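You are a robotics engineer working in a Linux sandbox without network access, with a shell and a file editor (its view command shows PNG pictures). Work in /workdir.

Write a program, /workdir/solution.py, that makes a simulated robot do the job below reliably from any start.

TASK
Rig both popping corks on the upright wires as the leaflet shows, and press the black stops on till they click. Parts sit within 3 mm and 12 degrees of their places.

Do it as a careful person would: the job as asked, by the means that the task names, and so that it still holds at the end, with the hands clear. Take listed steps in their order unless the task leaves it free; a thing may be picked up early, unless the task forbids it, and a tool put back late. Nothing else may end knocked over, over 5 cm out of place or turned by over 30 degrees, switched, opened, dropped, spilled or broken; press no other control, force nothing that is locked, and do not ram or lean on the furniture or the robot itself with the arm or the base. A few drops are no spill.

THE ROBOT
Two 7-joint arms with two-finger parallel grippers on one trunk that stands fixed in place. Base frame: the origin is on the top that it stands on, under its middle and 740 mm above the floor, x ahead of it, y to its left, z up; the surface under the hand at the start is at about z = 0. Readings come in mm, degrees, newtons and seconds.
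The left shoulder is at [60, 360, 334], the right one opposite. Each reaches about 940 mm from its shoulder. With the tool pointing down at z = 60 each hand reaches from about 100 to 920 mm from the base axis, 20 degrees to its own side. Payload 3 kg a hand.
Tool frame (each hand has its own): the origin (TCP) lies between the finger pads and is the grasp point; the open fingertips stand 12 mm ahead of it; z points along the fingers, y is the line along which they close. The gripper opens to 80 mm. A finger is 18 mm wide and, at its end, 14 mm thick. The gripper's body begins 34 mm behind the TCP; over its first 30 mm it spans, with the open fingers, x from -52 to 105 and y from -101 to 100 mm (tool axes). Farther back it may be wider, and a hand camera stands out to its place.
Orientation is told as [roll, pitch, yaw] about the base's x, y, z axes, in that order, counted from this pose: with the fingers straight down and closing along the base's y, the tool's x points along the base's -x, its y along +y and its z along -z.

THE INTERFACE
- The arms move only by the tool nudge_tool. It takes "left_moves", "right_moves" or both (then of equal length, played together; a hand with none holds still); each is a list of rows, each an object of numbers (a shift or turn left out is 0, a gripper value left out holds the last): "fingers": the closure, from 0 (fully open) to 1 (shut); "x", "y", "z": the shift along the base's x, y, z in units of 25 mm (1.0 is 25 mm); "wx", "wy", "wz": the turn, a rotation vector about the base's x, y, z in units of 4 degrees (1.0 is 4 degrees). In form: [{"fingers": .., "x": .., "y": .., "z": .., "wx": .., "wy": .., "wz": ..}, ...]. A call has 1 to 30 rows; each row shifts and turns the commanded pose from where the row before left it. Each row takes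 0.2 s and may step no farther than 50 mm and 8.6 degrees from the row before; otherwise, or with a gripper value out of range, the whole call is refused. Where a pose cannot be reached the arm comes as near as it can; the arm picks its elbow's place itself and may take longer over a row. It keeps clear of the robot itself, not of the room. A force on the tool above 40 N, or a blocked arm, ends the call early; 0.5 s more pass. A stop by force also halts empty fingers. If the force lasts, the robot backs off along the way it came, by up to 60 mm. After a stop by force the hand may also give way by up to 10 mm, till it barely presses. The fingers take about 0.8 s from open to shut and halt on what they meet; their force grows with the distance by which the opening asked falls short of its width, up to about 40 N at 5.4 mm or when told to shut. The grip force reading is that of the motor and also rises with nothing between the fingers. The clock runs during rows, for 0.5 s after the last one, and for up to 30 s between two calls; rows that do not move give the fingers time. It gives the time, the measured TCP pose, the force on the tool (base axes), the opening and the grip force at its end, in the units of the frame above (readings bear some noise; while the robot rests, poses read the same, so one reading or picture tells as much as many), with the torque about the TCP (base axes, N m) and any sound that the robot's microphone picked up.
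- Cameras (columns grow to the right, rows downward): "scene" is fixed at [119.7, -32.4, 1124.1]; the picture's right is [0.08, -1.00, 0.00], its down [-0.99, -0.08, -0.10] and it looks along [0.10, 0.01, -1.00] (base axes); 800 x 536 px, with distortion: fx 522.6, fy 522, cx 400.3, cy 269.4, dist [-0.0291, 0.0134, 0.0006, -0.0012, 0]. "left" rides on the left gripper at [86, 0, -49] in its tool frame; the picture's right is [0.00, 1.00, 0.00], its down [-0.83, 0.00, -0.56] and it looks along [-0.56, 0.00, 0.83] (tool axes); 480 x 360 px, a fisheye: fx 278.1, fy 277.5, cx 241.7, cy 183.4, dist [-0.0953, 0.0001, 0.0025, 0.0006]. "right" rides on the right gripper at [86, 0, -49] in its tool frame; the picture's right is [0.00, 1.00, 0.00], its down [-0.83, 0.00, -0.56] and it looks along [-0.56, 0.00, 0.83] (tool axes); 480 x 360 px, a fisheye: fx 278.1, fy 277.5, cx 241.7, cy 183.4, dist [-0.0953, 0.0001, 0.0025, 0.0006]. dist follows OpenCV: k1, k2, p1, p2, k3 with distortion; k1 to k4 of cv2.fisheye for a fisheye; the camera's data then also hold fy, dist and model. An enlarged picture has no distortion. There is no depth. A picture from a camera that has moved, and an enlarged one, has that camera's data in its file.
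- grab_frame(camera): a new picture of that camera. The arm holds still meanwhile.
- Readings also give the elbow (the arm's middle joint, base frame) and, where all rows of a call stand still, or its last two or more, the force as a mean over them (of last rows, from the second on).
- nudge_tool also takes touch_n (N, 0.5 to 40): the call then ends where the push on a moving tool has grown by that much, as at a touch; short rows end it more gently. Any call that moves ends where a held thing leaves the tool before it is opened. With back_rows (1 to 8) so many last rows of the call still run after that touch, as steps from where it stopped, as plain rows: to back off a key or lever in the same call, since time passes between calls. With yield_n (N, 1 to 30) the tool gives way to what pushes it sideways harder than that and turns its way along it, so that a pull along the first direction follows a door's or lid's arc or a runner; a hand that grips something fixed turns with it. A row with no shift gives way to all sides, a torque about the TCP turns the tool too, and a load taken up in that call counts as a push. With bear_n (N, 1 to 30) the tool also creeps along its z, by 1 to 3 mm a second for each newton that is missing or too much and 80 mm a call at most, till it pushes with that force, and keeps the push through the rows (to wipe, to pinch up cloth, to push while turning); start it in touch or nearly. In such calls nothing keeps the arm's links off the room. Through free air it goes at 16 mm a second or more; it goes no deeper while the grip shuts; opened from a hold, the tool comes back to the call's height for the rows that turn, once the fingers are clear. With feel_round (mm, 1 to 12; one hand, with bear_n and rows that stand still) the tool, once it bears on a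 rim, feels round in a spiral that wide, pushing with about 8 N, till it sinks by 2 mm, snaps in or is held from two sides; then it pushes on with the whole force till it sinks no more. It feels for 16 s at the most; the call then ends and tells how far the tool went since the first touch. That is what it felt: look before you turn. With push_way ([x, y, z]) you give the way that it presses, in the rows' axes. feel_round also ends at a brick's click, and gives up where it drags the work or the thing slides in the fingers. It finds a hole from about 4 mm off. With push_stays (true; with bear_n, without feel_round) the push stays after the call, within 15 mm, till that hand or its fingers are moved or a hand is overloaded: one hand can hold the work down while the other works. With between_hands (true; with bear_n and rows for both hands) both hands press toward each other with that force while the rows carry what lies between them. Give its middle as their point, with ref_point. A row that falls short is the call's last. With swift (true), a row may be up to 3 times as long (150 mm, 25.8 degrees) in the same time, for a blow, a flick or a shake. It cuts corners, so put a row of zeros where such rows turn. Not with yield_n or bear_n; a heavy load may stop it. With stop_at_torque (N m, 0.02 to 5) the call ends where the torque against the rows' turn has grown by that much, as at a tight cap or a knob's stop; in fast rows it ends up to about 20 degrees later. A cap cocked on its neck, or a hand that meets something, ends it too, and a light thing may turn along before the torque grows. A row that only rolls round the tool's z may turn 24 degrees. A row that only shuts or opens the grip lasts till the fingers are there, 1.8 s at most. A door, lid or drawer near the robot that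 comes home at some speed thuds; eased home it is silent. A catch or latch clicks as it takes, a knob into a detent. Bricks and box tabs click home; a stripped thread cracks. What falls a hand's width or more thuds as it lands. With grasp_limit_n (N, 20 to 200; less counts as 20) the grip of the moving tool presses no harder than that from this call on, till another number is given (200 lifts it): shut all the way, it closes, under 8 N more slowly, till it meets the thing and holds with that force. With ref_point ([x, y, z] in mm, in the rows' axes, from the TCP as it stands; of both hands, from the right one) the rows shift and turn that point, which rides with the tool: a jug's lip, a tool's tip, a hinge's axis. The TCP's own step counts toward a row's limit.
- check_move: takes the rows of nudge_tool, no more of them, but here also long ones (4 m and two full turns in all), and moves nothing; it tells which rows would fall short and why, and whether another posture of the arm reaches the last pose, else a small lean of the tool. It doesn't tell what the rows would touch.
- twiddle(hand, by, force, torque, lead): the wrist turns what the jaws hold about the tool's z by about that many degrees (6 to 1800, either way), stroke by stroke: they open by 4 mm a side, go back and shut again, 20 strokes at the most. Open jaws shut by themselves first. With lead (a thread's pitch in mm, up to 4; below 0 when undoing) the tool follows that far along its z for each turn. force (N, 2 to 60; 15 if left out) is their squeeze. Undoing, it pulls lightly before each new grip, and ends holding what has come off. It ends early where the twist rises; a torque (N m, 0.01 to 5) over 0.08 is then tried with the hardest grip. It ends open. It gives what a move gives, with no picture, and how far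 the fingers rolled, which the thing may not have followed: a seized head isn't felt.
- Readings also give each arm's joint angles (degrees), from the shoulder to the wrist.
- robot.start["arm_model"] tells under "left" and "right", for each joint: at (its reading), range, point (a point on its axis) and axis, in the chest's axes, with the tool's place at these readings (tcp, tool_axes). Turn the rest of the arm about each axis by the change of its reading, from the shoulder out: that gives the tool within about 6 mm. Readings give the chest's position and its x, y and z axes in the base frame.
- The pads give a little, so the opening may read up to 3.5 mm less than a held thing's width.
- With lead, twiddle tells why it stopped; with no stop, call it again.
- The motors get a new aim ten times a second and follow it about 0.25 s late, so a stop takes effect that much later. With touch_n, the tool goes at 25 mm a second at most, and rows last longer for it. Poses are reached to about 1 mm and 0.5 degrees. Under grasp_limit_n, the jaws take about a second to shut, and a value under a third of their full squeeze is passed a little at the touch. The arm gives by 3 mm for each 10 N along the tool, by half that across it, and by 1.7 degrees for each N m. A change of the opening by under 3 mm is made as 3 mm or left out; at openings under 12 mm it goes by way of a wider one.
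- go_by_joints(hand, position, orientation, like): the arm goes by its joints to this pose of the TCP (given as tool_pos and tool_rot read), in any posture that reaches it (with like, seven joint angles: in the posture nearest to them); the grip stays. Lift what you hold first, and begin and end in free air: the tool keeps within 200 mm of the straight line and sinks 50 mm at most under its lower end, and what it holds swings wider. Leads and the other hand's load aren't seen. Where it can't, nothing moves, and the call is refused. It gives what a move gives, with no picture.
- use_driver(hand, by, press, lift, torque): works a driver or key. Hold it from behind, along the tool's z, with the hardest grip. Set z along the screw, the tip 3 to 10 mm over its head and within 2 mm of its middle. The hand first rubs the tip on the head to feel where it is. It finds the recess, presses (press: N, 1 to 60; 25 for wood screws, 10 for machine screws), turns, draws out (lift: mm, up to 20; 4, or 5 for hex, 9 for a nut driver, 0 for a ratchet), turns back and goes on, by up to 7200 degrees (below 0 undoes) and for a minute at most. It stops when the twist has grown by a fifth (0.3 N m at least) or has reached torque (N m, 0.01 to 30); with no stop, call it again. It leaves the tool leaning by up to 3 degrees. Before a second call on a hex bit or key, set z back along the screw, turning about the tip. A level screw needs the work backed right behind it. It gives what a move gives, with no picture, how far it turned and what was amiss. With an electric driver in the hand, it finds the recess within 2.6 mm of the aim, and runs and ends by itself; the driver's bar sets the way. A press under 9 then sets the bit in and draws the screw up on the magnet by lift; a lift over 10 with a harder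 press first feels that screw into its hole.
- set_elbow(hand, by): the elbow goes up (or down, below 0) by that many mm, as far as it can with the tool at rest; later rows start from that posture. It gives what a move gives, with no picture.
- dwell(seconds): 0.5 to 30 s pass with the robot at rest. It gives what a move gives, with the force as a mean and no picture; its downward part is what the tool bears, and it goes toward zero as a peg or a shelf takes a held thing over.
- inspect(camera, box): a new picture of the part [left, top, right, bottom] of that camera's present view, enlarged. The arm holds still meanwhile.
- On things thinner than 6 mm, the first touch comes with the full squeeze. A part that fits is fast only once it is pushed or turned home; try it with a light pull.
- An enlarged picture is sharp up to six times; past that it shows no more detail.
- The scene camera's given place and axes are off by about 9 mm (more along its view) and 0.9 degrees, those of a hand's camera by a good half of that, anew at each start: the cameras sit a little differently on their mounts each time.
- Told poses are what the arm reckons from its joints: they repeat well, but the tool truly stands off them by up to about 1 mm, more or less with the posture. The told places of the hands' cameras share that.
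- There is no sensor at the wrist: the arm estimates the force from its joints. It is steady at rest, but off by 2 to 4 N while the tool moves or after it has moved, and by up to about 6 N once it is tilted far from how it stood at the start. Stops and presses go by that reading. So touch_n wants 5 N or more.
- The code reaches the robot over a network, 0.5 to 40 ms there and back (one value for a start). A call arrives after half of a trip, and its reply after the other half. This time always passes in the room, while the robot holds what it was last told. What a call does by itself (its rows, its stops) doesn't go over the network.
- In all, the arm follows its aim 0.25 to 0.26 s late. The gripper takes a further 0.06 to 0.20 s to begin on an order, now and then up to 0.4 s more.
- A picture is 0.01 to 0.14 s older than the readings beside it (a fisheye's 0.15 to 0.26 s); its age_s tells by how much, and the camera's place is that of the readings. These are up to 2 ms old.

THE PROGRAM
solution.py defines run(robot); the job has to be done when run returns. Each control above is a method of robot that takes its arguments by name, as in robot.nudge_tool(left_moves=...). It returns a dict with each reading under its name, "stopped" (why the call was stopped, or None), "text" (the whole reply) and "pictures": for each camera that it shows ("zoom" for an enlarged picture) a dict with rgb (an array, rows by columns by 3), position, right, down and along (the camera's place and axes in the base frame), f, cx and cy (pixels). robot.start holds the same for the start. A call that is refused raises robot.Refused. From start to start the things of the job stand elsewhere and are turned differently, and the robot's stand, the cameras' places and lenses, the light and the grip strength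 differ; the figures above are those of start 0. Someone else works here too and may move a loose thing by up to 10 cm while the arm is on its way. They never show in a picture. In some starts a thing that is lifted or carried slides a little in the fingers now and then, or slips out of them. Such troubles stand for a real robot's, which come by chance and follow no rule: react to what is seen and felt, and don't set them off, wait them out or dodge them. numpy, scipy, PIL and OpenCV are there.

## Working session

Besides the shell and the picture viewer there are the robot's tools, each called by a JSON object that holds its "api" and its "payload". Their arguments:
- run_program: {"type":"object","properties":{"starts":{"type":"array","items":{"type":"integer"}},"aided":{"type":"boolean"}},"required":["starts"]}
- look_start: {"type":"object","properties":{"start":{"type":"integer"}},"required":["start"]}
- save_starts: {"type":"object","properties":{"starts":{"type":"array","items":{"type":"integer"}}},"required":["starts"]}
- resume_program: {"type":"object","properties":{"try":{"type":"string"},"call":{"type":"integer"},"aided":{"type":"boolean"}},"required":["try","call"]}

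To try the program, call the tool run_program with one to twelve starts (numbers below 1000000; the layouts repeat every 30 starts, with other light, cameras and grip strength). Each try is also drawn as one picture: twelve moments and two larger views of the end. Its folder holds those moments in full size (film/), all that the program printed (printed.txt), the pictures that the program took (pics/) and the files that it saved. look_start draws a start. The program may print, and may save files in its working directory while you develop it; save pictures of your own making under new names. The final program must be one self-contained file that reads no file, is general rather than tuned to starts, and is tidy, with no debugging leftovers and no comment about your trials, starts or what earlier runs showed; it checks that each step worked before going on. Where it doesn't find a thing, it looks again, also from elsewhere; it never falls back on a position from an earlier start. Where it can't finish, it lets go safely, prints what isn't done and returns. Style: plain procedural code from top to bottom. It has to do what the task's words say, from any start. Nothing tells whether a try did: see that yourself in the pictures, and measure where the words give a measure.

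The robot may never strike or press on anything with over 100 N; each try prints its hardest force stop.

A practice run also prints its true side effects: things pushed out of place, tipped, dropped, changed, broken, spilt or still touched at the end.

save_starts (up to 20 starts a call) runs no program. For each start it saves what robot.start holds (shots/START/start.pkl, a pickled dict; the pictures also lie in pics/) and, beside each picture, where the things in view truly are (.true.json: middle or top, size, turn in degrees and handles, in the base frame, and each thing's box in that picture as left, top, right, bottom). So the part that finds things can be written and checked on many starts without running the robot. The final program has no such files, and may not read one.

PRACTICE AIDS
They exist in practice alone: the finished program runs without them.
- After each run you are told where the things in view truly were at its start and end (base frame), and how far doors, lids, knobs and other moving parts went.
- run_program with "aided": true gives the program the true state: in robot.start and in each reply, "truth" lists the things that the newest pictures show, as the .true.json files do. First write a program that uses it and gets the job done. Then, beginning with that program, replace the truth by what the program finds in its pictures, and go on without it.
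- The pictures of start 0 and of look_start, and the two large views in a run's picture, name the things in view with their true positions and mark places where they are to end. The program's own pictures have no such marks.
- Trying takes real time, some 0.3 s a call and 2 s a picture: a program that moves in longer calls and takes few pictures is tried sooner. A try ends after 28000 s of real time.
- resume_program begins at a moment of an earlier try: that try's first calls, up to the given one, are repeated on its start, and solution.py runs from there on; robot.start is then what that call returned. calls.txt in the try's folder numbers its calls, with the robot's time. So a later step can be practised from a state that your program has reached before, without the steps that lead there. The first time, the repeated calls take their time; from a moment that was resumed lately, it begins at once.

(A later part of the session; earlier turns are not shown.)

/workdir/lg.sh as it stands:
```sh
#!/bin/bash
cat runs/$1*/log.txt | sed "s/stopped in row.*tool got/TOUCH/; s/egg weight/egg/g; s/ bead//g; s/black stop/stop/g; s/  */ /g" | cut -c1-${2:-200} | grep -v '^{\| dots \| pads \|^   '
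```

```bash
cd /workdir; for s in 1 2 4; do echo "--- $s"; ./lg.sh 016_start$s 230 | tail -14; done; echo; grep -h "The \|SLID\|END" runs/016_start{1,2,3,4}/log.txt | cut -c1-220
```

```text
--- 1
 File "solution.py", line 1356, in run
 try: _run(Spy(robot))
 ~~~~^^^^^^^^^^^^
 File "solution.py", line 1318, in run
 rig(wire, kind)
 ~~~^^^^^^^^^^^^
 File "solution.py", line 1300, in rig
 pick(loose_part(kind, wire), wire)
 ~~~~~~~~~~^^^^^^^^^^^^
 File "solution.py", line 1087, in loose_part
 raise Impasse(f"no loose {kind} was found")
<run_path>.Impasse: no loose brass was found

[686 v142] END 529.20
--- 2
[577 v100] glance right {red [498.59 -39.6 7.01] [ 0. -0. 1.] 1.21 True} {red [498.43 -39.53 7. ] [ 0. -0. 1.] 1.21}
[581 v100] The red: there is no way to take it.
[581 v100] Traceback (most recent call last):
 File "solution.py", line 1356, in run
 try: _run(Spy(robot))
 ~~~~^^^^^^^^^^^^
 File "solution.py", line 1318, in run
 rig(wire, kind)
 ~~~^^^^^^^^^^^^
 File "solution.py", line 1305, in rig
 raise Impasse(f"the {kind} couldn't be put on its wire")
<run_path>.Impasse: the red couldn't be put on its wire

[581 v100] END 441.30
--- 4
[291 v58] glance right {egg [468.87 -16.48 11. ] [ 0. -0. 1.] 0.80 True} {egg [468.71 -16.44 11. ] [ 0. -0. 1.] 0.83}
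[295 v58] The egg: there is no way to take it.
[295 v58] Traceback (most recent call last):
 File "solution.py", line 1356, in run
 try: _run(Spy(robot))
 ~~~~^^^^^^^^^^^^
 File "solution.py", line 1318, in run
 rig(wire, kind)
 ~~~^^^^^^^^^^^^
 File "solution.py", line 1305, in rig
 raise Impasse(f"the {kind} couldn't be put on its wire")
<run_path>.Impasse: the egg couldn't be put on its wire

[295 v58] END 210.80

[228 v41] The egg weight: the right arm was stopped on its way (stopped in row 5 (right hand): the held thing left the tool; the commanded pose is now the measured one).
[380 v65] held [-6.91 -0.92  7.43] 40.00 still ([-7.17  0.06  7.04] 39.98 0.96) slid ([-11.68  -0.05   8.64] 45.82 1.07) SLID
[382 v65] The brass bead: the right arm was stopped on its way (stopped in row 5 (right hand): the held thing left the tool; the commanded pose is now the measured one).
[472 v88] The brass bead: it lies otherwise than it seemed.
[484 v89] The brass bead: it lies otherwise than it seemed.
[497 v90] The brass bead: it lies otherwise than it seemed.
[510 v91] The brass bead: it lies otherwise than it seemed.
[535 v92] The brass bead: the left arm was stopped on its way (stopped in row 11 (left hand): the held thing left the tool; the commanded pose is now the measured one).
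[686 v142] END 529.20
[280 v50] held [-6.47 -0.28  7.53] 40.00 still ([-6.77 -0.01  7.26] 40.23 0.90) slid ([-9.33  0.29  8.31] 42.93 0.99) SLID
[295 v53] held [-9.33  0.29  8.31] 42.93 still ([-9.28  0.23  8.3 ] 42.93 0.78) slid ([-12.18   0.49   9.17] 49.75 1.00) SLID
[356 v60] held [-6.82  0.    7.43] 40.00 still ([-7.11  0.09  7.17] 40.20 0.95) slid ([-8.71  0.22  7.55] 46.25 1.07) SLID
[508 v82] The red bead: there is no way to take it.
[516 v84] The red bead: there is no way to take it.
[523 v86] The red bead: there is no way to take it.
[531 v88] The red bead: there is no way to take it.
[539 v90] The red bead: there is no way to take it.
[547 v92] The red bead: there is no way to take it.
[556 v94] The red bead: there is no way to take it.
[564 v96] The red bead: there is no way to take it.
[572 v98] The red bead: there is no way to take it.
[581 v100] The red bead: there is no way to take it.
[581 v100] END 441.30
[290 v49] The brass bead: the left arm was stopped on its way (stopped in row 4 (left hand): the held thing left the tool; the commanded pose is now the measured one).
[321 v53] held [-6.53 -0.56  8.62] 40.00 still ([-6.34  0.01  9.17] 40.73 0.96) slid ([-10.1   -0.09  10.53] 50.76 1.10) SLID
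[751 v119] The black stop: it has to be taken anew to reach the wire.
[882 v135] held [-2.88 -0.37  7.29] -90.00 still ([-3.03 -0.06  7.11] -89.94 0.12) slid ([-5.14 -0.08  8.08] -46.64 0.46) SLID
[882 v135] The black stop: it has turned in the fingers.
[885 v136] held [-5.14 -0.08  8.08] -46.64 still ([-5.14 -0.1   8.11] -46.68 0.45) slid ([-3.76 -0.03  7.51] -87.92 0.61) SLID
[926 v140] held [-2.53  0.44  6.69] -89.99 still ([-2.48 -0.13  6.67] -89.67 0.10) slid ([-2.9  -0.12  6.84] -87.52 0.54) SLID
[965 v144] END 757.90
[198 v40] The egg weight: there is no way to take it.
[209 v42] The egg weight: there is no way to take it.
[220 v44] The egg weight: there is no way to take it.
[231 v46] The egg weight: there is no way to take it.
[242 v48] The egg weight: there is no way to take it.
[253 v50] The egg weight: there is no way to take it.
[263 v52] The egg weight: there is no way to take it.
[273 v54] The egg weight: there is no way to take it.
[284 v56] The egg weight: there is no way to take it.
[295 v58] The egg weight: there is no way to take it.
[295 v58] END 210.80
```

```bash
cd /workdir && ./lg.sh 016_start1 190 | sed -n '8,62p' | grep -v "glance\|approach\| wire \|let go"; echo; grep -h "held .* 40.00" runs/016_start{2,3,4}/log.txt runs/013*/log.txt| cut -c1-150
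```

```text
[127 v30] ===== egg
[149 v32] grasp {right [430.17 -94.9 15.64 -15. 20. ] 0 15.00 26.50 {egg [-1.58 0. 4.35] [ 0.34 0. -0.94] 0.94 True} 6.96}
[155 v33] hover {egg [430.03 -95.62 11.09] [ 0. -0. 1.] 0.90}
[162 v33] grip 14.30 (-1.80 -0.60 -0.20)
[169 v34] held [-1.52 0.6 4.25] 20.00 still ([-1.41 -0.08 4.25] 19.55 0.76) slid ([-0.66 -0.06 3.84] 19.80 0.74) 
[169 v34] way 15 19.55
[181 v37] held [-1.41 -0.08 4.25] 19.55 still ([-1.35 -0.03 4.23] 19.41 0.70) slid ([-0.44 0. 3.72] 19.92 0.65) 
[193 v37] lower [ -0.49 0.56 168.96] False (-0.40 -1.20 -0.40) None
[200 v38] sits egg 0.98 [0.14 0.93 2.13]
[200 v38] ===== egg
[213 v40] grasp {right [ 226.14 -128.18 16.21 135. 40. ] 0 15.00 26.50 {egg [-3.35 0. 3.99] [ 0.64 -0. -0.77] 0.77 True} 3.53}
[218 v41] hover {egg [ 226.15 -128.62 10.96] [-0. -0. 1.] 0.83}
[225 v41] grip 14.30 (1.40 2.20 -1.90)
[228 v41] The egg: the right arm was stopped on its way (stopped in row 5 (right hand): the held thing left the tool; the commanded pose is now the measured one).
[253 v47] grasp {right [198.47 -99.97 15.64 15. 20. ] 0 15.00 26.50 {egg [-1.59 0. 4.36] [ 0.34 0. -0.94] 0.76 True} 5.86}
[258 v48] hover {egg [ 198.79 -100.8 11.03] [ 0. -0. 1.] 0.80}
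[266 v48] grip 14.30 (-1.00 0.80 -0.60)
[271 v49] held [-2.62 0.52 3.8 ] 20.00 still ([-2.46 -0.06 3.97] 20.06 0.69) slid ([-1.3 -0.03 3.46] 20.05 0.72) 
[271 v49] way 15 20.06
[282 v52] held [-2.46 -0.06 3.97] 20.06 still ([-2.37 -0.06 3.99] 19.80 0.70) slid ([-1.28 -0.01 3.43] 20.11 0.70) 
[294 v52] lower [ 0.67 0.27 168.93] False (-1.30 -0.10 -0.20) None
[301 v53] sits egg 0.98 [0.18 1.43 1.47]
[301 v53] ===== brass
[309 v55] grasp {left [ 245.76 5.72 16.21 -105. 40. ] 0 13.40 24.74 {brass [-6.25 0. 7.45] [ 0.64 -0. -0.77] 1.21 True} 7.53}
[314 v56] hover {brass [244.55 4.11 6.39] [-0. -0. 1.] 1.23}
[320 v56] grip 12.20 (-1.90 -1.70 2.20)
[326 v57] held [-6.39 0.12 7.84] 40.00 still ([-6.68 0.09 7.29] 39.64 1.05) slid ([-9.44 0.01 7.99] 46.99 1.13) 
[326 v57] way -15 39.64
[338 v60] held [-6.68 0.09 7.29] 39.64 still ([-6.54 0.03 7.33] 39.01 1.04) slid ([-6.41 0.03 7.35] 36.61 1.01) 
[348 v60] lower [ -0.19 -0.01 174.09] False (-1.50 -2.50 0.10) None
[354 v61] sits brass 1.02 [0.01 0.55 0.21]
[354 v61] ===== brass
[365 v63] grasp {right [ 484.83 -405.74 16.21 -45. 40. ] 0 13.40 24.74 {brass [-6.25 0. 7.44] [ 0.64 0. -0.77] 1.21 True} 1.16}
[368 v64] hover {brass [ 484.02 -406.42 6.47] [-0. 0. 1.] 1.23}
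[374 v64] grip 12.00 (-0.20 -1.40 2.30)
[380 v65] held [-6.91 -0.92 7.43] 40.00 still ([-7.17 0.06 7.04] 39.98 0.96) slid ([-11.68 -0.05 8.64] 45.82 1.07) SLID
[381 v65] way 15 45.82

[156 v34] held [-3.38 -0.69  5.41] 40.00 still ([-3.29  0.03  5.41] 39.52 0.75) slid ([-2.86  0.04  5.17] 39.52 0.75) 
[280 v50] held [-6.47 -0.28  7.53] 40.00 still ([-6.77 -0.01  7.26] 40.23 0.90) slid ([-9.33  0.29  8.31] 42.93 0.99) SLID
[356 v60] held [-6.82  0.    7.43] 40.00 still ([-7.11  0.09  7.17] 40.20 0.95) slid ([-8.71  0.22  7.55] 46.25 1.07) SLID
[406 v68] held [-12.73  -0.63  14.25] 40.00 still ([-12.64   0.15  13.48] 39.01 1.16) slid ([-12.39   0.09  13.35] 39.06 1.18) 
[465 v76] held [-0.93 -0.54  3.16] 40.00 still ([-1.19 -0.04  3.09] 39.71 1.05) slid ([-1.67 -0.06  3.34] 39.41 1.10) 
[165 v34] held [-3.81  0.17  3.82] 40.00 still ([-3.48  0.01  4.23] 40.02 0.75) slid ([-2.81  0.02  3.83] 40.22 0.74) 
[236 v42] held [-3.1  -0.37  3.94] 40.00 still ([-2.81 -0.    4.39] 40.15 0.69) slid ([-2.96  0.02  4.54] 39.96 0.69) 
[321 v53] held [-6.53 -0.56  8.62] 40.00 still ([-6.34  0.01  9.17] 40.73 0.96) slid ([-10.1   -0.09  10.53] 50.76 1.10) SLID
[510 v87] held [-12.15   0.2   14.24] 40.00 still ([-12.25  -0.08  13.41] 38.72 1.21) slid ([-11.98  -0.04  13.48] 38.21 1.22) 
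[573 v95] held [-1.49  0.41  3.11] 40.00 still ([-1.54  0.01  3.27] 39.99 1.13) slid ([-1.94 -0.01  3.55] 39.65 1.16) 
[697 v111] held [-5.84  0.08  7.11] 40.00 still ([-5.81  0.06  6.96] 39.84 0.93) slid ([-7.95  0.09  8.35] 34.80 0.93) 
[159 v34] held [-3.34 -0.29  3.62] 40.00 still ([-3.14 -0.02  3.84] 39.81 0.83) slid ([-2.56 -0.    3.51] 39.99 0.82) 
```

```bash
cd /workdir && ./lg.sh 016_start3 190 | grep -A9 "v4[6-9]\] grasp\|v4[6-9]\] hover" | head -14;  ./lg.sh 016_start3 200 | sed -n '/===== stop/,$p' | grep -v "approach\|let go\|grip"
```

```text
[277 v48] grasp {left [345.39 231.61 26.21 -15. 40. ] 0 13.40 24.74 {brass [-6.24 0. 7.44] [ 0.64 -0. -0.77] 1.15 True} -0.64}
[282 v49] hover {brass [345.13 231.78 16.46] [ 0. -0. 1.] 1.22}
[287 v49] approach [ 0.07 -0.48 0.69] None
[289 v49] grip 11.90 (0.20 -0.50 1.20)
[290 v49] The brass: the left arm was stopped on its way (stopped in row 4 (left hand): the held thing left the tool; the commanded pose is now the measured one).
[300 v51] glance right {brass [ 208.05 -178.88 6.49] [0. 0. 1.] 1.20} {brass [ 209.06 -179.2 6.47] [-0. 0. 1.] 1.19}
[303 v51] grasp {right [ 209.06 -179.2 16.21 15. 40. ] 0 13.40 24.74 {brass [-6.26 0. 7.46] [ 0.64 0. -0.77] 1.19 True} -0.64}
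[309 v52] hover {brass [ 208.23 -178.48 6.4 ] [0. 0. 1.] 1.23}
[314 v52] approach [0.37 0.68 0.99] None
[315 v52] grip 12.50 (-1.00 -0.40 1.20)
[321 v53] held [-6.53 -0.56 8.62] 40.00 still ([-6.34 0.01 9.17] 40.73 0.96) slid ([-10.1 -0.09 10.53] 50.76 1.10) SLID
[726 v115] ===== stop
[733 v117] glance right {stop [459.75 -30.13 6.45] [-0.84 -0.54 -0. ] 0.73} {stop [459.52 -30.36 6.45] [-0.85 -0.53 -0. ] 0.72}
[736 v117] grasp {right [462.07 -28.78 16.21 31.73 40. ] 0 12.90 24.19 {stop [-3.98 -0. 9.41] [ 0.77 -0. 0.64] 0.72 True} 13.27}
[741 v118] hover {stop [459.48 -30.45 6.44] [-0.85 -0.53 -0. ] 0.74}
[751 v119] held [-4.07 0.24 9.98] 130.02 still ([-4.05 -0.2 9.96] 130.18 0.66) slid ([-5.67 -0.18 10.57] 140.26 0.73) 
[751 v119] The stop: it has to be taken anew to reach the wire.
[755 v120] held [-4.05 -0.2 9.96] 130.18 still ([-4.03 -0.21 9.98] 130.27 0.66) slid ([-5.59 -0.17 10.64] 137.72 0.72) 
[756 v120] set down [280. 160. 17.2 180. 40. ]
[781 v122] glance left {stop [281.97 161.27 7.44] [ 1. -0. -0.01] 0.66} {stop [282.01 158.65 6.45] [ 1. -0.01 0. ] 0.85}
[783 v122] grasp {left [ 279.01 158.67 15.21 -180.45 -15. ] 0 12.90 24.19 {stop [ 5.17 -0. 7.69] [ 0.97 0. -0.26] 0.85 True} 2.61}
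[791 v123] hover {stop [282.39 158.57 6.43] [ 1. -0. 0.] 0.70}
[802 v124] held [ 5.28 -0.07 7.35] 74.81 still ([ 5.22 -0.02 7.33] 75.12 0.70) slid ([ 4.36 -0.01 7.99] 76.05 0.71) 
[802 v124] way 30 75.12
[821 v126] wire 1.03 [0.47 0.35 0. ]
[822 v127] held [ 5.22 -0.02 7.33] 75.12 still ([ 5.23 -0.01 7.46] 75.04 0.70) slid ([4.41 0. 8.04] 75.48 0.70) 
[830 v127] lower [ 0.38 -0.22 182.75] False (-1.60 0.60 8.10) None
[833 v127] lower [ 0.15 -0.23 181.7 ] True (-2.20 0.40 5.70) snap
[839 v128] sits stop 0.79 [ 0.09 -0.08 -0.32]
[839 v128] ===== stop
[848 v130] glance right {stop [271.89 -43.53 6.45] [-0.69 0.73 0. ] 0.76} {stop [272. -44.11 6.44] [-0.69 0.72 -0. ] 0.70}
[852 v130] grasp {right [274.09 -46.27 13.3 133.98 0. ] 0 12.90 24.19 {stop [-3. 0. 6.86] [-1. 0. 0.] 0.70 True} 8.99}
[857 v131] hover {stop [271.84 -44.02 6.51] [-0.67 0.74 0. ] 0.77}
[868 v132] held [-2.88 -0.37 7.29] -90.00 still ([-2.93 -0.01 7.23] -89.80 0.11) slid ([-3.33 -0.01 7.43] -88.48 0.11) 
[869 v132] way 90 -90.00
[881 v134] wire 0.47 [ 0.03 -0.54 0. ]
[882 v135] held [-2.88 -0.37 7.29] -90.00 still ([-3.03 -0.06 7.11] -89.94 0.12) slid ([-5.14 -0.08 8.08] -46.64 0.46) SLID
[882 v135] The stop: it has turned in the fingers.
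[885 v136] held [-5.14 -0.08 8.08] -46.64 still ([-5.14 -0.1 8.11] -46.68 0.45) slid ([-3.76 -0.03 7.51] -87.92 0.61) SLID
[886 v136] set down [280. 0. 14.82 135. 0. ]
[904 v138] glance right {stop [277.06 1.48 5.99] [-0.7 0.71 0.04] 0.61} {stop [275.81 -1.46 6.45] [-0.71 0.71 -0. ] 0.72}
[909 v138] grasp {right [277.93 -3.58 13.3 135.06 0. ] 0 12.90 24.19 {stop [-3. -0. 6.85] [-1. -0. 0.] 0.72 True} 10.73}
[915 v139] hover {stop [275.6 -1.72 6.51] [-0.71 0.71 0. ] 0.74}
[926 v140] held [-2.53 0.44 6.69] -89.99 still ([-2.48 -0.13 6.67] -89.67 0.10) slid ([-2.9 -0.12 6.84] -87.52 0.54) SLID
[926 v140] way 90 -87.52
[938 v142] wire 0.43 [ 0.04 -0.53 0. ]
[939 v143] held [-2.9 -0.12 6.84] -87.52 still ([-2.98 -0.07 6.76] -87.54 0.56) slid ([-3.18 -0.07 6.85] -87.16 0.58) 
[948 v143] lower [ 0.01 -0.18 182.93] False (0.00 -5.70 8.00) None
[950 v143] lower [ -0.24 -0.08 180.82] True (0.70 -4.60 -0.60) snap
[962 v144] sits stop 0.83 [-0.1 -0.13 -0.37]
[965 v144] END 757.90
```

```bash
cd /workdir && ls && wc -l src/*.py && cat src/a_core.py src/c_things.py
```

```text
c1.py
dv.py
k1.py
lg.sh
mont.py
off.py
pics
res.sh
runs
shots
solution.py
src
start0
sv.py
t1.py
t10.py
t11.py
t12.py
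t13.py
t14.py
t15.py
t16.py
t2.py
t3.py
t4.py
t5.py
t6.py
t7.py
t8.py
t9.py
tab.py
v
x1.py
x2.py
xlib.py
  199 src/a_core.py
  107 src/b_fit.py
  147 src/c_things.py
  169 src/d_see.py
  234 src/e_plan.py
  188 src/f_setup.py
  276 src/g_act.py
   38 src/z_dev.py
 1358 total
"""Rig both popping corks on the upright wires, in the order that the leaflet shows.

Lengths are in mm and angles in degrees, in the base frame. A tool pose is [x, y, z, yaw, pitch]:
the jaws always close along a level line. A part's pose is its middle and its axis (foot to top).
"""
import itertools

import cv2
import numpy as np
from scipy.optimize import least_squares
from scipy.spatial.transform import Rotation

SIDE = {'left': 1, 'right': -1}
OTHER = {'left': 'right', 'right': 'left'}
UP = np.array([0., 0., 1.])
FINGERS_DOWN = np.diag([-1., 1., -1.])
CIRCLE = np.array([[np.cos(a), np.sin(a), 0.] for a in np.radians(range(0, 360, 10))])

# The hand camera as told, in tool axes: its place, and its right, down and along as columns.
CAMERA_AT = np.array([86., 0., -49.])
CAMERA_AXES = np.array([[0, 1, 0], [-.8273, 0, -.5618], [-.5618, 0, .8273]]).T

job = {}  # all that is known about the robot and the table during one run


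class Setback(Exception):
    """A step didn't go as planned, and may be tried anew."""


class Impasse(Exception):
    """The job can't go on."""


# ---------------------------------------------------------------- geometry

def unit(v):
    return v / np.linalg.norm(v, axis=-1, keepdims=True)


def heading(yaw):
    """The level unit vector at this angle from the base's x."""
    return np.array([np.cos(np.radians(yaw)), np.sin(np.radians(yaw)), 0.])


def bearing(v):
    return np.degrees(np.arctan2(v[1], v[0]))


def turned(yaw, pitch=0.):
    """The matrix that pitches about y and then yaws about z."""
    c, s, cp, sp = np.cos(np.radians(yaw)), np.sin(np.radians(yaw)), np.cos(np.radians(pitch)), np.sin(np.radians(pitch))
    return np.array([[c * cp, -s, c * sp], [s * cp, c, s * sp], [-sp, 0., cp]])


def axes_along(axis):
    """Some set of axes whose third is this one."""
    side = unit(np.cross(axis, [.3, .5, .8]))
    return np.column_stack([side, np.cross(axis, side), axis])


def tool_axes(pose):
    return turned(pose[3], pose[4]) @ FINGERS_DOWN


def shifted(pose, by):
    return np.r_[pose[:3] + by, pose[3:]]


def between(start, end, step, turn):
    """Evenly spaced poses that lead from start to end, the end included."""
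    change = end - start
    count = int(np.ceil(max(np.linalg.norm(change[:3]) / step, np.linalg.norm(change[3:]) / turn, 1)))
    return [start + change * k / count for k in range(1, count + 1)]


def along_path(start, poses, step, turn):
    return [p for a, b in zip([start, *poses], poses) for p in between(a, b, step, turn)]


# ---------------------------------------------------------------- moving

def measured(hand):
    """The tool's place and axes by the last readings."""
    reply = job['reply']
    axes = Rotation.from_euler('xyz', reply[hand + '_tool_rot'], degrees=True).as_matrix() @ FINGERS_DOWN
    return np.array(reply[hand + '_tool_pos'], float), axes


def grip_width(hand):
    return job['reply'][hand + '_grip_width']


def adopt_measured(hand):
    """Take the measured pose as the commanded one, as the robot does after a stop."""
    arm = job[hand]
    place, axes = measured(hand)
    yaw = bearing(axes[:, 1]) - 90
    yaw += 360 * round((arm['pose'][3] - yaw) / 360)
    pitch = np.degrees(np.arctan2(axes[2, 0], -axes[2, 2]))
    arm['pose'], arm['axes'] = np.r_[place, yaw, pitch], axes


def rows_for(hand, poses):
    rows, place, axes = [], job[hand]['pose'][:3], job[hand]['axes']
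    for pose in poses:
        turn = Rotation.from_matrix(tool_axes(pose) @ axes.T).as_rotvec(degrees=True)
        rows.append(dict(zip(('x', 'y', 'z', 'wx', 'wy', 'wz'), np.r_[(pose[:3] - place) / 25, turn / 4].tolist())))
        place, axes = pose[:3], tool_axes(pose)
    return rows


def move(hand, poses, step=40, width=None, **options):
    """Go through the poses and come to rest. Gives False where the robot stopped on the way."""
    arm = job[hand]
    steps = along_path(arm['pose'], poses, step, 8) + [poses[-1]] * 2
    for first in range(0, len(steps), 30):
        rows = rows_for(hand, steps[first:first + 30])
        if width is not None:
            rows[0]['fingers'] = 1 - width / 80
        job['reply'] = job['robot'].nudge_tool(**{hand + '_moves': rows}, **options)
        arm['pose'] = steps[first + len(rows) - 1]
        arm['axes'] = tool_axes(arm['pose'])
        place, axes = measured(hand)
        short = np.linalg.norm(place - arm['pose'][:3]) > 12 or np.abs(axes - arm['axes']).max() > .1
        if job['reply']['stopped'] or short:
            adopt_measured(hand)
            return False
    return True


def set_jaws(hand, width):
    job['reply'] = job['robot'].nudge_tool(**{hand + '_moves': [{'fingers': 1 - width / 80}]})


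# ---------------------------------------------------------------- pictures

def camera_of(view, mount=None):
    """Place and axes of the view's camera. A mount shifts the told camera and turns it about the TCP."""
    mount = job[view['hand']]['mount'] if mount is None else mount
    axes = view['axes'] @ Rotation.from_rotvec(mount[3:], degrees=True).as_matrix()
    return view['place'] + axes @ (CAMERA_AT + mount[:3]), axes @ CAMERA_AXES


def project(view, points):
    eye, axes = view['camera']
    seen = (points - eye) @ axes
    return seen[..., :2] / np.maximum(seen[..., 2:], 1.) * view['f'] + view['centre']


def on_level(view, pixels, z):
    """Where the rays of these pixels meet the level z."""
    eye, axes = view['camera']
    rays = (np.asarray(pixels) - view['centre']) / view['f'] @ axes[:, :2].T + axes[:, 2]
    return eye + rays * (z - eye[2]) / rays[..., 2:]


def tones_of(rgb, cast):
    """The logarithms of red over green, of green over blue and of the brightness, less the camera's cast."""
    return cv2.transform(np.log(np.float32(8) + rgb), np.array([[1, -1, 0], [0, 1, -1], [.3, .4, .3]])) - np.float32(cast)


def look(hand, point, radius):
    """An enlarged picture of what lies within the radius of the point."""
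    place, axes = measured(hand)
    eye, camera = camera_of({'hand': hand, 'place': place, 'axes': axes})
    seen = (point - eye) @ camera
    half = max(radius * np.linalg.norm(seen) / seen[2] ** 2, .14)
    ends = seen[:2] / seen[2] + [[-half, 0], [half, 0]]
    lens = job[hand]['lens']
    (left, row), (right, _) = cv2.fisheye.distortPoints(
        ends[None], np.array([[lens['f'], 0, lens['cx']], [0, lens['fy'], lens['cy']], [0, 0, 1]]), np.array(lens['dist']))[0]
    height, width = lens['rgb'].shape[:2]
    left, row = np.clip(left, 0, width - 40), np.clip(row, 10, height - 10)
    box = [int(left), int(row) - 10, int(np.clip(right, left + 40, width)), int(row) + 10]
    picture = job['robot'].inspect(camera=hand, box=box)['pictures']['zoom']
    axes = np.column_stack([picture['right'], picture['down'], picture['along']]) @ CAMERA_AXES.T
    view = {'hand': hand, 'axes': axes, 'place': picture['position'] - axes @ CAMERA_AT + job[hand]['camera_shift'],
            'tones': tones_of(picture['rgb'], job[hand]['cast']), 'width': grip_width(hand),
            'f': picture['f'], 'centre': np.array([picture['cx'], picture['cy']])}
    view['camera'] = camera_of(view)
    return view


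def viewpoint(point, distance, yaw, pitch):
    """The tool pose whose camera looks straight at the point from this distance."""
    pose = np.array([0., 0., 0., yaw, pitch])
    return shifted(pose, point - tool_axes(pose) @ (CAMERA_AT + distance * CAMERA_AXES[:, 2]))


def begin(robot):
    job.clear()
    job.update(robot=robot, reply=robot.start, tried=[], grasp=None, chest=np.array(robot.start['chest position'], float))
    for hand in SIDE:
        place, axes = measured(hand)
        lens = robot.start['pictures'][hand]
        job[hand] = {'pose': np.zeros(5), 'mount': np.zeros(6), 'cast': np.zeros(3), 'lens': lens,
                     'camera_shift': place + axes @ CAMERA_AT - lens['position'],
                     'model': {name: np.array(value) for name, value in robot.start['arm_model'][hand].items()}}
        adopt_measured(hand)


# ---------------------------------------------------------------- the things of the job

def barrel(*half):
    return [(-along, radius) for along, radius in half[::-1]] + list(half)


def part_kind(profile, hole, colour, tilt=90, grip=0, **more):
    """A part is a body of revolution. Its profile has pairs of height over its middle and radius.

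    Its rings are the edges inside its outline: height, radius and the end that they face (0: the side).
    tilt is that of its axis when it lies, and grip the height over its middle at which it is held.
    """
    half = -profile[0][0]
    return {'profile': np.array(profile, float), 'half': half, 'radius': max(radius for _, radius in profile),
            'rings': [(-half, hole, -1)] + more.pop('rings', [(half, hole, 1)]), 'colour': colour,
            'tilt': tilt, 'grip': grip, 'either_way': profile == barrel(*profile[len(profile) // 2:]), **more}


BEAD = barrel((4, 7), (6, 6.3), (7, 4.8))
KINDS = {
    'egg weight': part_kind(barrel((7.5, 7.5), (9.8, 6.8), (11, 5.2)), 3.4, 'grey'),
    'brass bead': part_kind(barrel((3.5, 6.7), (5.5, 6.1), (6.5, 4.7)), 3.4, 'brass'),
    'red bead': part_kind(BEAD, 3.4, 'red'),
    'blue bead': part_kind(BEAD, 3.4, 'blue'),
    'orange cork': part_kind([(-33, 9.5), (-26, 12.5), (-10.5, 17.6), (2, 19.5), (13, 20.4), (24, 20.4), (33, 19.6)],
                             4, 'orange', tilt=82, grip=19, rings=[(-10.7, 17.6, 0), (33, 19.6, 1), (29, 2.8, 1)]),
    'green cork': part_kind([(-33, 9.3), (-26, 15), (-10, 19), (2, 19.3), (14, 18.4), (25, 15), (33, 9.1)],
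                            4, 'green', grip=2, rings=[(-9.8, 19, 0), (33, 9.1, 1), (33, 2.7, 1)]),
    'black stop': part_kind([(-11, 5.4), (-10, 6.45), (3.4, 6.45), (6.5, 3.7)], 3.4, 'grey', grip=-3,
                            rings=[(-.1, 6.45, 0)], knob=np.array([(8.7, 2.4), (9.4, 3.15), (10.4, 3.15), (11, 2.5)])),
}

# The leaflet's steps, each with what goes on the wire by the orange dot and on the wire by the green dot.
STEPS = [('egg weight', 'egg weight'), ('brass bead', 'brass bead'), ('orange cork', 'green cork'),
         ('red bead', 'blue bead'), ('black stop', 'black stop')]

# Colours by the logarithms of red over green (a) and of green over blue (b).
COLOURS = {
    'red': lambda a, b: (a > .5) & (b < .15),
    'orange': lambda a, b: (a > .38) & (b > .15),
    'green': lambda a, b: (a < -.15) & (b > .45),
    'blue': lambda a, b: (b < -.35) & (a < .1),
    'brass': lambda a, b: (b - a > .33) & (a > -.15),
    'grey': lambda a, b: (np.abs(a + b) < .17) & (np.abs(a - b) < .15),
}

STAND_TOP, COLLAR_TOP, WIRE_TOP, WIRE_RADIUS, STOP_DEPTH, BOARD_TOP = 22, 50, 192, 1.5, 10, 10
STAND_HALF, BOARD_HALF, LEAFLET_HALF = np.array([35, 85]), np.array([100, 75]), 210
WIRES_ON_STAND = np.array([[0, 50, 0], [0, -50, 0]])
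DOTS_ON_STAND = WIRES_ON_STAND + [-23, 0, STAND_TOP]


def placed(thing, points):
    """Points of a thing that stands at [x, y, yaw], in the base frame."""
    return np.array(points) @ turned(thing[2]).T + [thing[0], thing[1], 0]


def covers(thing, half, point):
    return (np.abs((point - placed(thing, [0, 0, 0])) @ turned(thing[2]))[:2] < half).all()


def support_under(point):
    if covers(job['stand'], STAND_HALF + 2, point):
        return STAND_TOP
    return BOARD_TOP * any(covers(board, BOARD_HALF + 3, point) for board in job['boards'])


def surface(part, profile):
    """Rings of points on the part, one for each pair of the profile."""
    return part['middle'] + (profile[:, None, :1] * UP + profile[:, None, 1:] * CIRCLE) @ axes_along(part['axis']).T


def upright(part):
    return abs(part['axis'][2]) > .7


def on_wire(wire, kind):
    """The part of this kind where it is to end, as the next on the wire."""
    foot = WIRE_TOP - STOP_DEPTH if kind == 'black stop' else stack_top(wire)
    return {'kind': kind, 'middle': wire['foot'] + UP * (foot + KINDS[kind]['half']), 'axis': UP}


def stack_top(wire):
    return COLLAR_TOP + sum(2 * KINDS[part['kind']]['half'] for part in wire['parts'])


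# ---------------------------------------------------------------- what is in the way

def solid(middle, half, axes=np.eye(3), radius=0):
    """A box whose edges along its third axis are padded by the radius; a cylinder is a padded line."""
    return np.r_[middle, half, radius, axes.ravel()]


def rod(start, end, radius):
    start, end = np.array(start, float), np.array(end, float)
    return solid((start + end) / 2, [0, 0, np.linalg.norm(end - start) / 2], axes_along(unit(end - start)), radius)


def block(thing, half, top, at=(0, 0)):
    return solid(placed(thing, [*at, top / 2]), [*half, top / 2], turned(thing[2]))


def part_solid(part):
    kind = KINDS[part['kind']]
    return solid(part['middle'], [0, 0, kind['half']], axes_along(part['axis']), kind['radius'])


def gaps(points, solids):
    """How far each point is from the nearest of the solids."""
    solids = np.array(solids)
    axes = solids[:, 7:].reshape(-1, 3, 3)
    x, y, z = (np.maximum(np.abs(points @ axes[:, :, k].T - (solids[:, :3] * axes[:, :, k]).sum(1)) - solids[:, 3 + k], 0)
               for k in range(3))
    return np.sqrt((np.maximum(np.sqrt(x * x + y * y) - solids[:, 6], 0) ** 2 + z * z).min(-1))


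def tall_solids():
    """The robot's fixed parts, the leaflet, and the stand with what is on it."""
    solids = [rod([0, 0, 0], [0, 0, 90], 52), solid([-25, 0, 97], [105, 28, 14]), rod([0, 0, 100], [-230, 0, 800], 25)]
    for y in (360, -360):
        solids += [rod([60, y, 0], [60, y, 400], 74), solid([-10, y, 40], [80, 98, 40]), rod([60, y, 220], [60, y, 400], 115)]
    leaflet, stand = job['leaflet'], job['stand']
    leaning = turned(leaflet[2], 27)
    solids += [solid(placed(leaflet, [0, 0, 0]) + leaning @ [57, 0, 150], [60, LEAFLET_HALF + 5, 150], leaning),
               block(leaflet, (35, LEAFLET_HALF + 5), 268, (165, 0)),
               block(stand, STAND_HALF, STAND_TOP), block(stand, (11, 106), 9)]
    for wire in job['wires']:
        solids += [rod(wire['foot'], wire['foot'] + UP * COLLAR_TOP, 10), *map(part_solid, wire['parts'])]
    return solids


def all_solids(but=None):
    """All that the hand has to keep clear of, the table first, but for one part or wire."""
    solids = [solid([0, 0, -50], [2000, 2000, 50])] + tall_solids()
    solids += [rod(wire['foot'], wire['foot'] + UP * WIRE_TOP, 3) for wire in job['wires'] if wire is not but]
    solids += [part_solid(part) for part in job['parts'] if part is not but]
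    for board in job['boards']:
        solids.append(block(board, BOARD_HALF, BOARD_TOP))
        solids += [block(board, (1.5 + 2 * (x != 0), 1.5), 18, (x, y)) for x in (-68, 0, 68) for y in (-40, 40)]
    return solids


def hidden(eye, point, margin):
    """Whether a tall thing comes within the margin of the line of sight."""
    return gaps(point + np.arange(0, 250, 4)[:, None] * unit(eye - point), tall_solids()).min() < margin
```

```bash
cd /workdir && cat src/b_fit.py src/d_see.py
```

```text
# ---------------------------------------------------------------- fitting shapes to edges
# A model takes a view and some numbers and gives pixels on the shape's edges, their normals and weights.

EDGE_CHANNELS = np.array([[1.8, 1.8, 0], [.6, -.6, 0], [0, 0, .8]])  # colour counts more than shade


def edge_strength(view, pixels, normals, blur):
    """From 0 to 1: how strongly the colour changes along the normals, and not across them."""
    slopes = view.setdefault('slopes', {})
    if blur not in slopes:
        smooth = cv2.GaussianBlur(cv2.transform(view['tones'], EDGE_CHANNELS), (0, 0), blur)
        slopes[blur] = [cv2.Sobel(smooth, -1, dx, 1 - dx, scale=blur * .31) for dx in (1, 0)]
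    gx, gy = (cv2.remap(slope, pixels.astype(np.float32), None, cv2.INTER_LINEAR) for slope in slopes[blur])
    nx, ny = normals.astype(np.float32).T[..., None]
    along, across = (np.sqrt(np.einsum('ijk,ijk->ij', g, g)) for g in (gx * nx + gy * ny, gy * nx - gx * ny))
    clear = np.maximum(along - across, 0)
    return clear ** 1.5 / (clear ** 1.5 + .1)


def normals_of(steps):
    return unit(steps)[:, ::-1] * [1, -1]


def joined(edges):
    return tuple(np.concatenate(column) for column in zip(*edges))


def line_edges(view, starts, ends, count):
    a, b = project(view, np.array(starts)), project(view, np.array(ends))
    pixels = (a[:, None] + (b - a)[:, None] * np.linspace(0, 1, count)[:, None]).reshape(-1, 2)
    return pixels, np.repeat(normals_of(b - a), count, axis=0), np.ones(len(pixels))


def ring_edges(view, points, weights):
    pixels = project(view, points)
    return pixels, normals_of(np.roll(pixels, 1, 0) - np.roll(pixels, -1, 0)), weights


def outline_edges(view, points, count):
    """The outline of the convex body that these points span."""
    pixels = project(view, points)
    middle = pixels.mean(0)
    corners = pixels[cv2.convexHull(pixels.astype(np.float32), returnPoints=False)[:, 0]] - middle
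    normals = normals_of(np.roll(corners, -1, 0) - corners)
    angles = np.linspace(0, 2 * np.pi, count, endpoint=False)
    rays = np.column_stack([np.cos(angles), np.sin(angles)])
    nearness = rays @ normals.T / (normals * corners).sum(1)
    return middle + rays / nearness.max(1)[:, None], normals[nearness.argmax(1)], np.ones(count)


def match_of(strength, weights):
    """About 1 for a whole outline and 0 for none; the lesser edges add to it or take from it."""
    return .5 + (np.minimum(strength / .6, .85 + strength * .2) - .5) @ weights / (weights == 1).sum()


def best_shift(view, edges, reach):
    """The match at the best shift of the edges in the picture, up to reach pixels, and that shift."""
    pixels, normals, weights = (column[edges[2] > 0] for column in edges)
    step = max(2, round(reach / 12))
    ticks = np.arange(-round(reach / step), round(reach / step) + 1) * step
    shifts = np.stack(np.meshgrid(ticks, ticks), -1).reshape(-1, 2)
    scores = match_of(edge_strength(view, pixels + shifts[:, None], normals, step * .6), weights)
    return scores.max(), shifts[scores.argmax()]


def match(views, model, numbers):
    """The match of the model in the worst of the views."""
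    edges = [model(view, numbers) for view in views]
    return min(match_of(edge_strength(view, p[None], n, 1.2)[0], w) for view, (p, n, w) in zip(views, edges))


def refine(views, model, guess, spread, shifts, reach):
    """Pull the model onto the nearest edges. The spread tells how far each number may be from its guess."""
    change, ones = np.zeros(len(guess)), np.eye(len(guess))
    for stage, near in enumerate(np.geomspace(reach, 2, 5)):
        numbers, offsets, slopes, misses, trust = guess + change * spread, np.linspace(-near, near, 33), [], [], []
        for view, shift in zip(views, shifts):
            pixels, normals, weights = model(view, numbers)
            shift = shift * (stage == 0)
            strength = edge_strength(view, pixels + shift + offsets[:, None, None] * normals, normals, 1.2)
            misses.append(normals @ shift + offsets[(strength * (1 - .2 * (offsets[:, None] / near) ** 2)).argmax(0)])
            trust.append(weights * strength.max(0) ** 2 / 2)
            slopes.append([((model(view, numbers + nudge * spread / 100)[0] - pixels) * normals).sum(1) * 100 for nudge in ones])
        slopes, misses, trust = np.hstack(slopes), np.hstack(misses), np.hstack(trust)
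        left = 0
        for _ in range(4):
            weighed = slopes * trust / (1 + (4 * left / near) ** 2)
            step = np.linalg.solve(weighed @ slopes.T + ones, weighed @ misses - change)
            left = misses - step @ slopes
        change += step
    return guess + change * spread


def fit(views, model, guesses, reach, tries=3):
    """Seek the model within reach pixels of the guesses, which are pairs of numbers and their spreads.

    Gives pairs of match and numbers, the best first.
    """
    sought = []
    for guess, spread in np.array(guesses, float):
        scores, shifts = zip(*(best_shift(view, model(view, guess), reach) for view in views))
        sought.append((sum(scores), guess, spread, shifts))
    sought.sort(key=lambda entry: -entry[0])
    results = [refine(views, model, *entry[1:], 4 + reach / 10) for entry in sought[:tries]]
    return sorted(((match(views, model, numbers), numbers) for numbers in results), key=lambda entry: -entry[0])


# ---------------------------------------------------------------- finding things in pictures

LEAST_MATCH = .55


def has_colour(tones, colour):
    return COLOURS[colour](tones[..., 0], tones[..., 1])


def tones_at(view, points):
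    return cv2.remap(view['tones'], project(view, points).astype(np.float32), None, cv2.INTER_LINEAR)


def scale_at(view, point):
    """Pixels per mm."""
    eye, axes = view['camera']
    return view['f'] / ((point - eye) @ axes[:, 2])


def middle_of(view):
    return np.array(view['tones'].shape[1::-1]) / 2


def depth_in(view, points):
    """How many pixels inside the picture's border the points are."""
    return (middle_of(view) - np.abs(project(view, points) - middle_of(view))).min(-1)


def spots(view, colour, radius):
    """The pixels at the middles of patches of this colour that have about this radius in pixels."""
    patches = has_colour(cv2.GaussianBlur(view['tones'], (0, 0), 1), colour).astype(np.float32)
    share = cv2.GaussianBlur(patches, (0, 0), radius * .7) - cv2.GaussianBlur(patches, (0, 0), radius * 2)
    highest = cv2.dilate(share, np.ones((2 * int(radius * 1.5) + 1,) * 2, np.uint8))
    return cv2.connectedComponentsWithStats(((share > .22) & (share == highest)).astype(np.uint8))[3][1:]


def part_edges(view, part):
    kind = KINDS[part['kind']]
    edges = [outline_edges(view, surface(part, kind[piece]).reshape(-1, 3), count)
             for piece, count in (('profile', 60), ('knob', 15)) if piece in kind]
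    rings = np.array(kind['rings'])
    for points, end in zip(surface(part, rings[:, :2]), rings[:, 2]):
        outward = end * part['axis'] if end else unit(points - points.mean(0))
        facing = (outward * unit(view['camera'][0] - points)).sum(1)
        edges.append(ring_edges(view, points, np.clip(facing * 2 - .3, 0, .6)))
    return joined(edges)


def colour_share(view, part):
    """The share of the part's visible, coloured surface that the view shows in its colour."""
    kind = KINDS[part['kind']]
    profile = kind['profile'][kind['profile'][:, 0] > -9]
    points = surface(part, profile * [1, .8])
    nearer = (points - part['middle']) @ unit(view['camera'][0] - part['middle']) > 0
    return (has_colour(tones_at(view, points), kind['colour']) & nearer).sum() / max(nearer.sum(), 1)


def best_part(view, part_of, guesses, reach, tries=3):
    """Fit a part within reach mm of the guesses; part_of turns the numbers into a part."""
    reach *= scale_at(view, part_of(np.array(guesses[0][0], float))['middle'])
    found = []
    for score, numbers in fit([view], lambda v, n: part_edges(v, part_of(n)), guesses, reach, tries):
        part = part_of(numbers)
        found.append(dict(part, score=score * min(1, .2 + colour_share(view, part) / .75)))
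    return max(found, key=lambda part: part['score'])


def resting_part(view, kind, point, reach, turn, known=None):
    """The best fit of a part that stands or lies near the point; turn is the step in which yaws are tried."""
    def part_of(numbers):
        return {'kind': kind, 'middle': numbers[:3], 'axis': turned(*numbers[3:])[:, 2]}

    def guess(height, yaw, tilt):
        place = on_level(view, pixel, support_under(on_level(view, pixel, height + BOARD_TOP / 2)) + height)
        if tilt in (0, 180):
            return [*place, 0, tilt], [reach, reach, .3, .01, .01]
        ends = [support_under(place + end * (shape['half'] + 3) * heading(yaw)) for end in (1, -1)]
        may_lean = ends[0] != ends[1] or 'cork' in kind
        return [*place, yaw, tilt], [reach, reach, 2.5 if may_lean else .3, turn, 7 if may_lean else .5]

    shape, pixel = KINDS[kind], project(view, point)
    yaws = list(range(0, 180 if shape['either_way'] else 360, turn))
    guesses = [guess(shape['half'], 0, tilt) for tilt in ((0, 180) if kind == 'orange cork' else (0,))]
    guesses += [guess(shape['radius'] - (90 - shape['tilt']) * .4, yaw, shape['tilt']) for yaw in yaws]
    if known is not None and not upright(known):
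        tilt = np.degrees(np.arccos(known['axis'][2]))
        guesses.append(guess(shape['radius'], bearing(known['axis']), tilt if abs(tilt - 90) > 4 else 90))
    return best_part(view, part_of, guesses, reach)


def look_alikes(colour):
    """The kinds of this colour of which a part is still loose."""
    return [kind for kind in KINDS if KINDS[kind]['colour'] == colour and still_loose(kind)]


def parts_in(view):
    """All that may be a loose part in a wide view."""
    found, scale = [], scale_at(view, on_level(view, middle_of(view), 0))
    for colour in COLOURS:
        kinds = look_alikes(colour)
        if not kinds:
            continue
        radius = KINDS[kinds[0]]['radius']
        for pixel in spots(view, colour, radius * scale):
            point = on_level(view, pixel, radius + support_under(on_level(view, pixel, radius)))
            if depth_in(view, point) > radius * scale and abs(point[1]) < 620 and not hidden(view['camera'][0], point, 3):
                found += [resting_part(view, kind, point, 4 + radius * .8, 20) for kind in kinds]
    return [part for part in found if part['score'] > LEAST_MATCH]


def still_loose(kind):
    """How many parts of the kind aren't on a wire yet."""
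    return sum(step.count(kind) for step in STEPS) - sum(p['kind'] == kind for wire in job['wires'] for p in wire['parts'])


def note_parts(found):
    """Keep the best find at each place as the loose parts, the best first."""
    job['parts'] = []
    for part in sorted(found, key=lambda part: -part['score']):
        if all(gaps(part['middle'], [part_solid(other)]) > 3 for other in job['parts']):
            job['parts'].append(part)


def plan_view(views, z):
    """The level z from above, in cells of 2 mm: their places, and 1 or -1 where they differ from the table or don't."""
    x, y = np.meshgrid(np.arange(-40, 760, 2.), np.arange(-660, 660, 2.), indexing='ij')
    points = np.dstack([x, y, np.full_like(x, z)])
    warmth, deepest = np.full(x.shape, np.nan), np.full(x.shape, 2.)
    for view in views:
        depth = depth_in(view, points)
        warmth = np.where(depth > deepest, tones_at(view, points)[..., :2].sum(-1), warmth)
        deepest = np.maximum(depth, deepest)
    return points, np.nan_to_num(np.clip((warmth + .15) * 20, -1, 1)).astype(np.float32)


def best_rectangle(points, cells, half, yaws, allowed, open_back=False):
    """The [x, y, yaw] of the rectangle that has the most marked cells inside its rim and the fewest outside."""
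    ticks = np.arange(-1 - np.hypot(*half + 16) // 2, 2 + np.hypot(*half + 16) // 2) * 2
    x, y = np.meshgrid(ticks, ticks, indexing='ij')
    best = (-1, None)
    for yaw in yaws:
        local = np.dstack([x, y]) @ turned(yaw)[:2, :2]
        inside = (half - np.abs(local)).min(-1)
        stencil = np.clip(inside, -1, 1) * (np.abs(inside) < 14) * ~(open_back & (local[..., 0] > 0))
        scores = cv2.filter2D(cells, -1, stencil / np.abs(stencil).sum(), borderType=cv2.BORDER_CONSTANT) * allowed
        if scores.max() > best[0]:
            best = scores.max(), np.r_[points.reshape(-1, 3)[scores.argmax(), :2], yaw]
    return best


def note_furniture(views):
    """Find the leaflet, by the middle of its lower edge, and the peg boards."""
    points, cells = plan_view(views, 0)
    beyond = points[..., 0] > job['stand'][0] + 100
    score, leaflet = best_rectangle(points, cells, np.array([30, LEAFLET_HALF]), range(-25, 26), beyond, open_back=True)
    if score < .3:
        raise Setback("the leaflet wasn't found")
    job['leaflet'], job['boards'] = np.r_[placed(leaflet, [-30, 0, 0])[:2], leaflet[2]], []
    points, cells = plan_view(views, BOARD_TOP)
    allowed = gaps(points, tall_solids()) > 60
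    for _ in range(2):
        _, board = best_rectangle(points, cells, BOARD_HALF, range(-90, 90, 6), allowed)
        near = np.linalg.norm(points[..., :2] - board[:2], axis=-1)
        score, board = best_rectangle(points, cells, BOARD_HALF, board[2] + np.arange(-4, 5), near < 12)
        if score > .5:
            job['boards'].append(board)
        allowed &= near > 130
```

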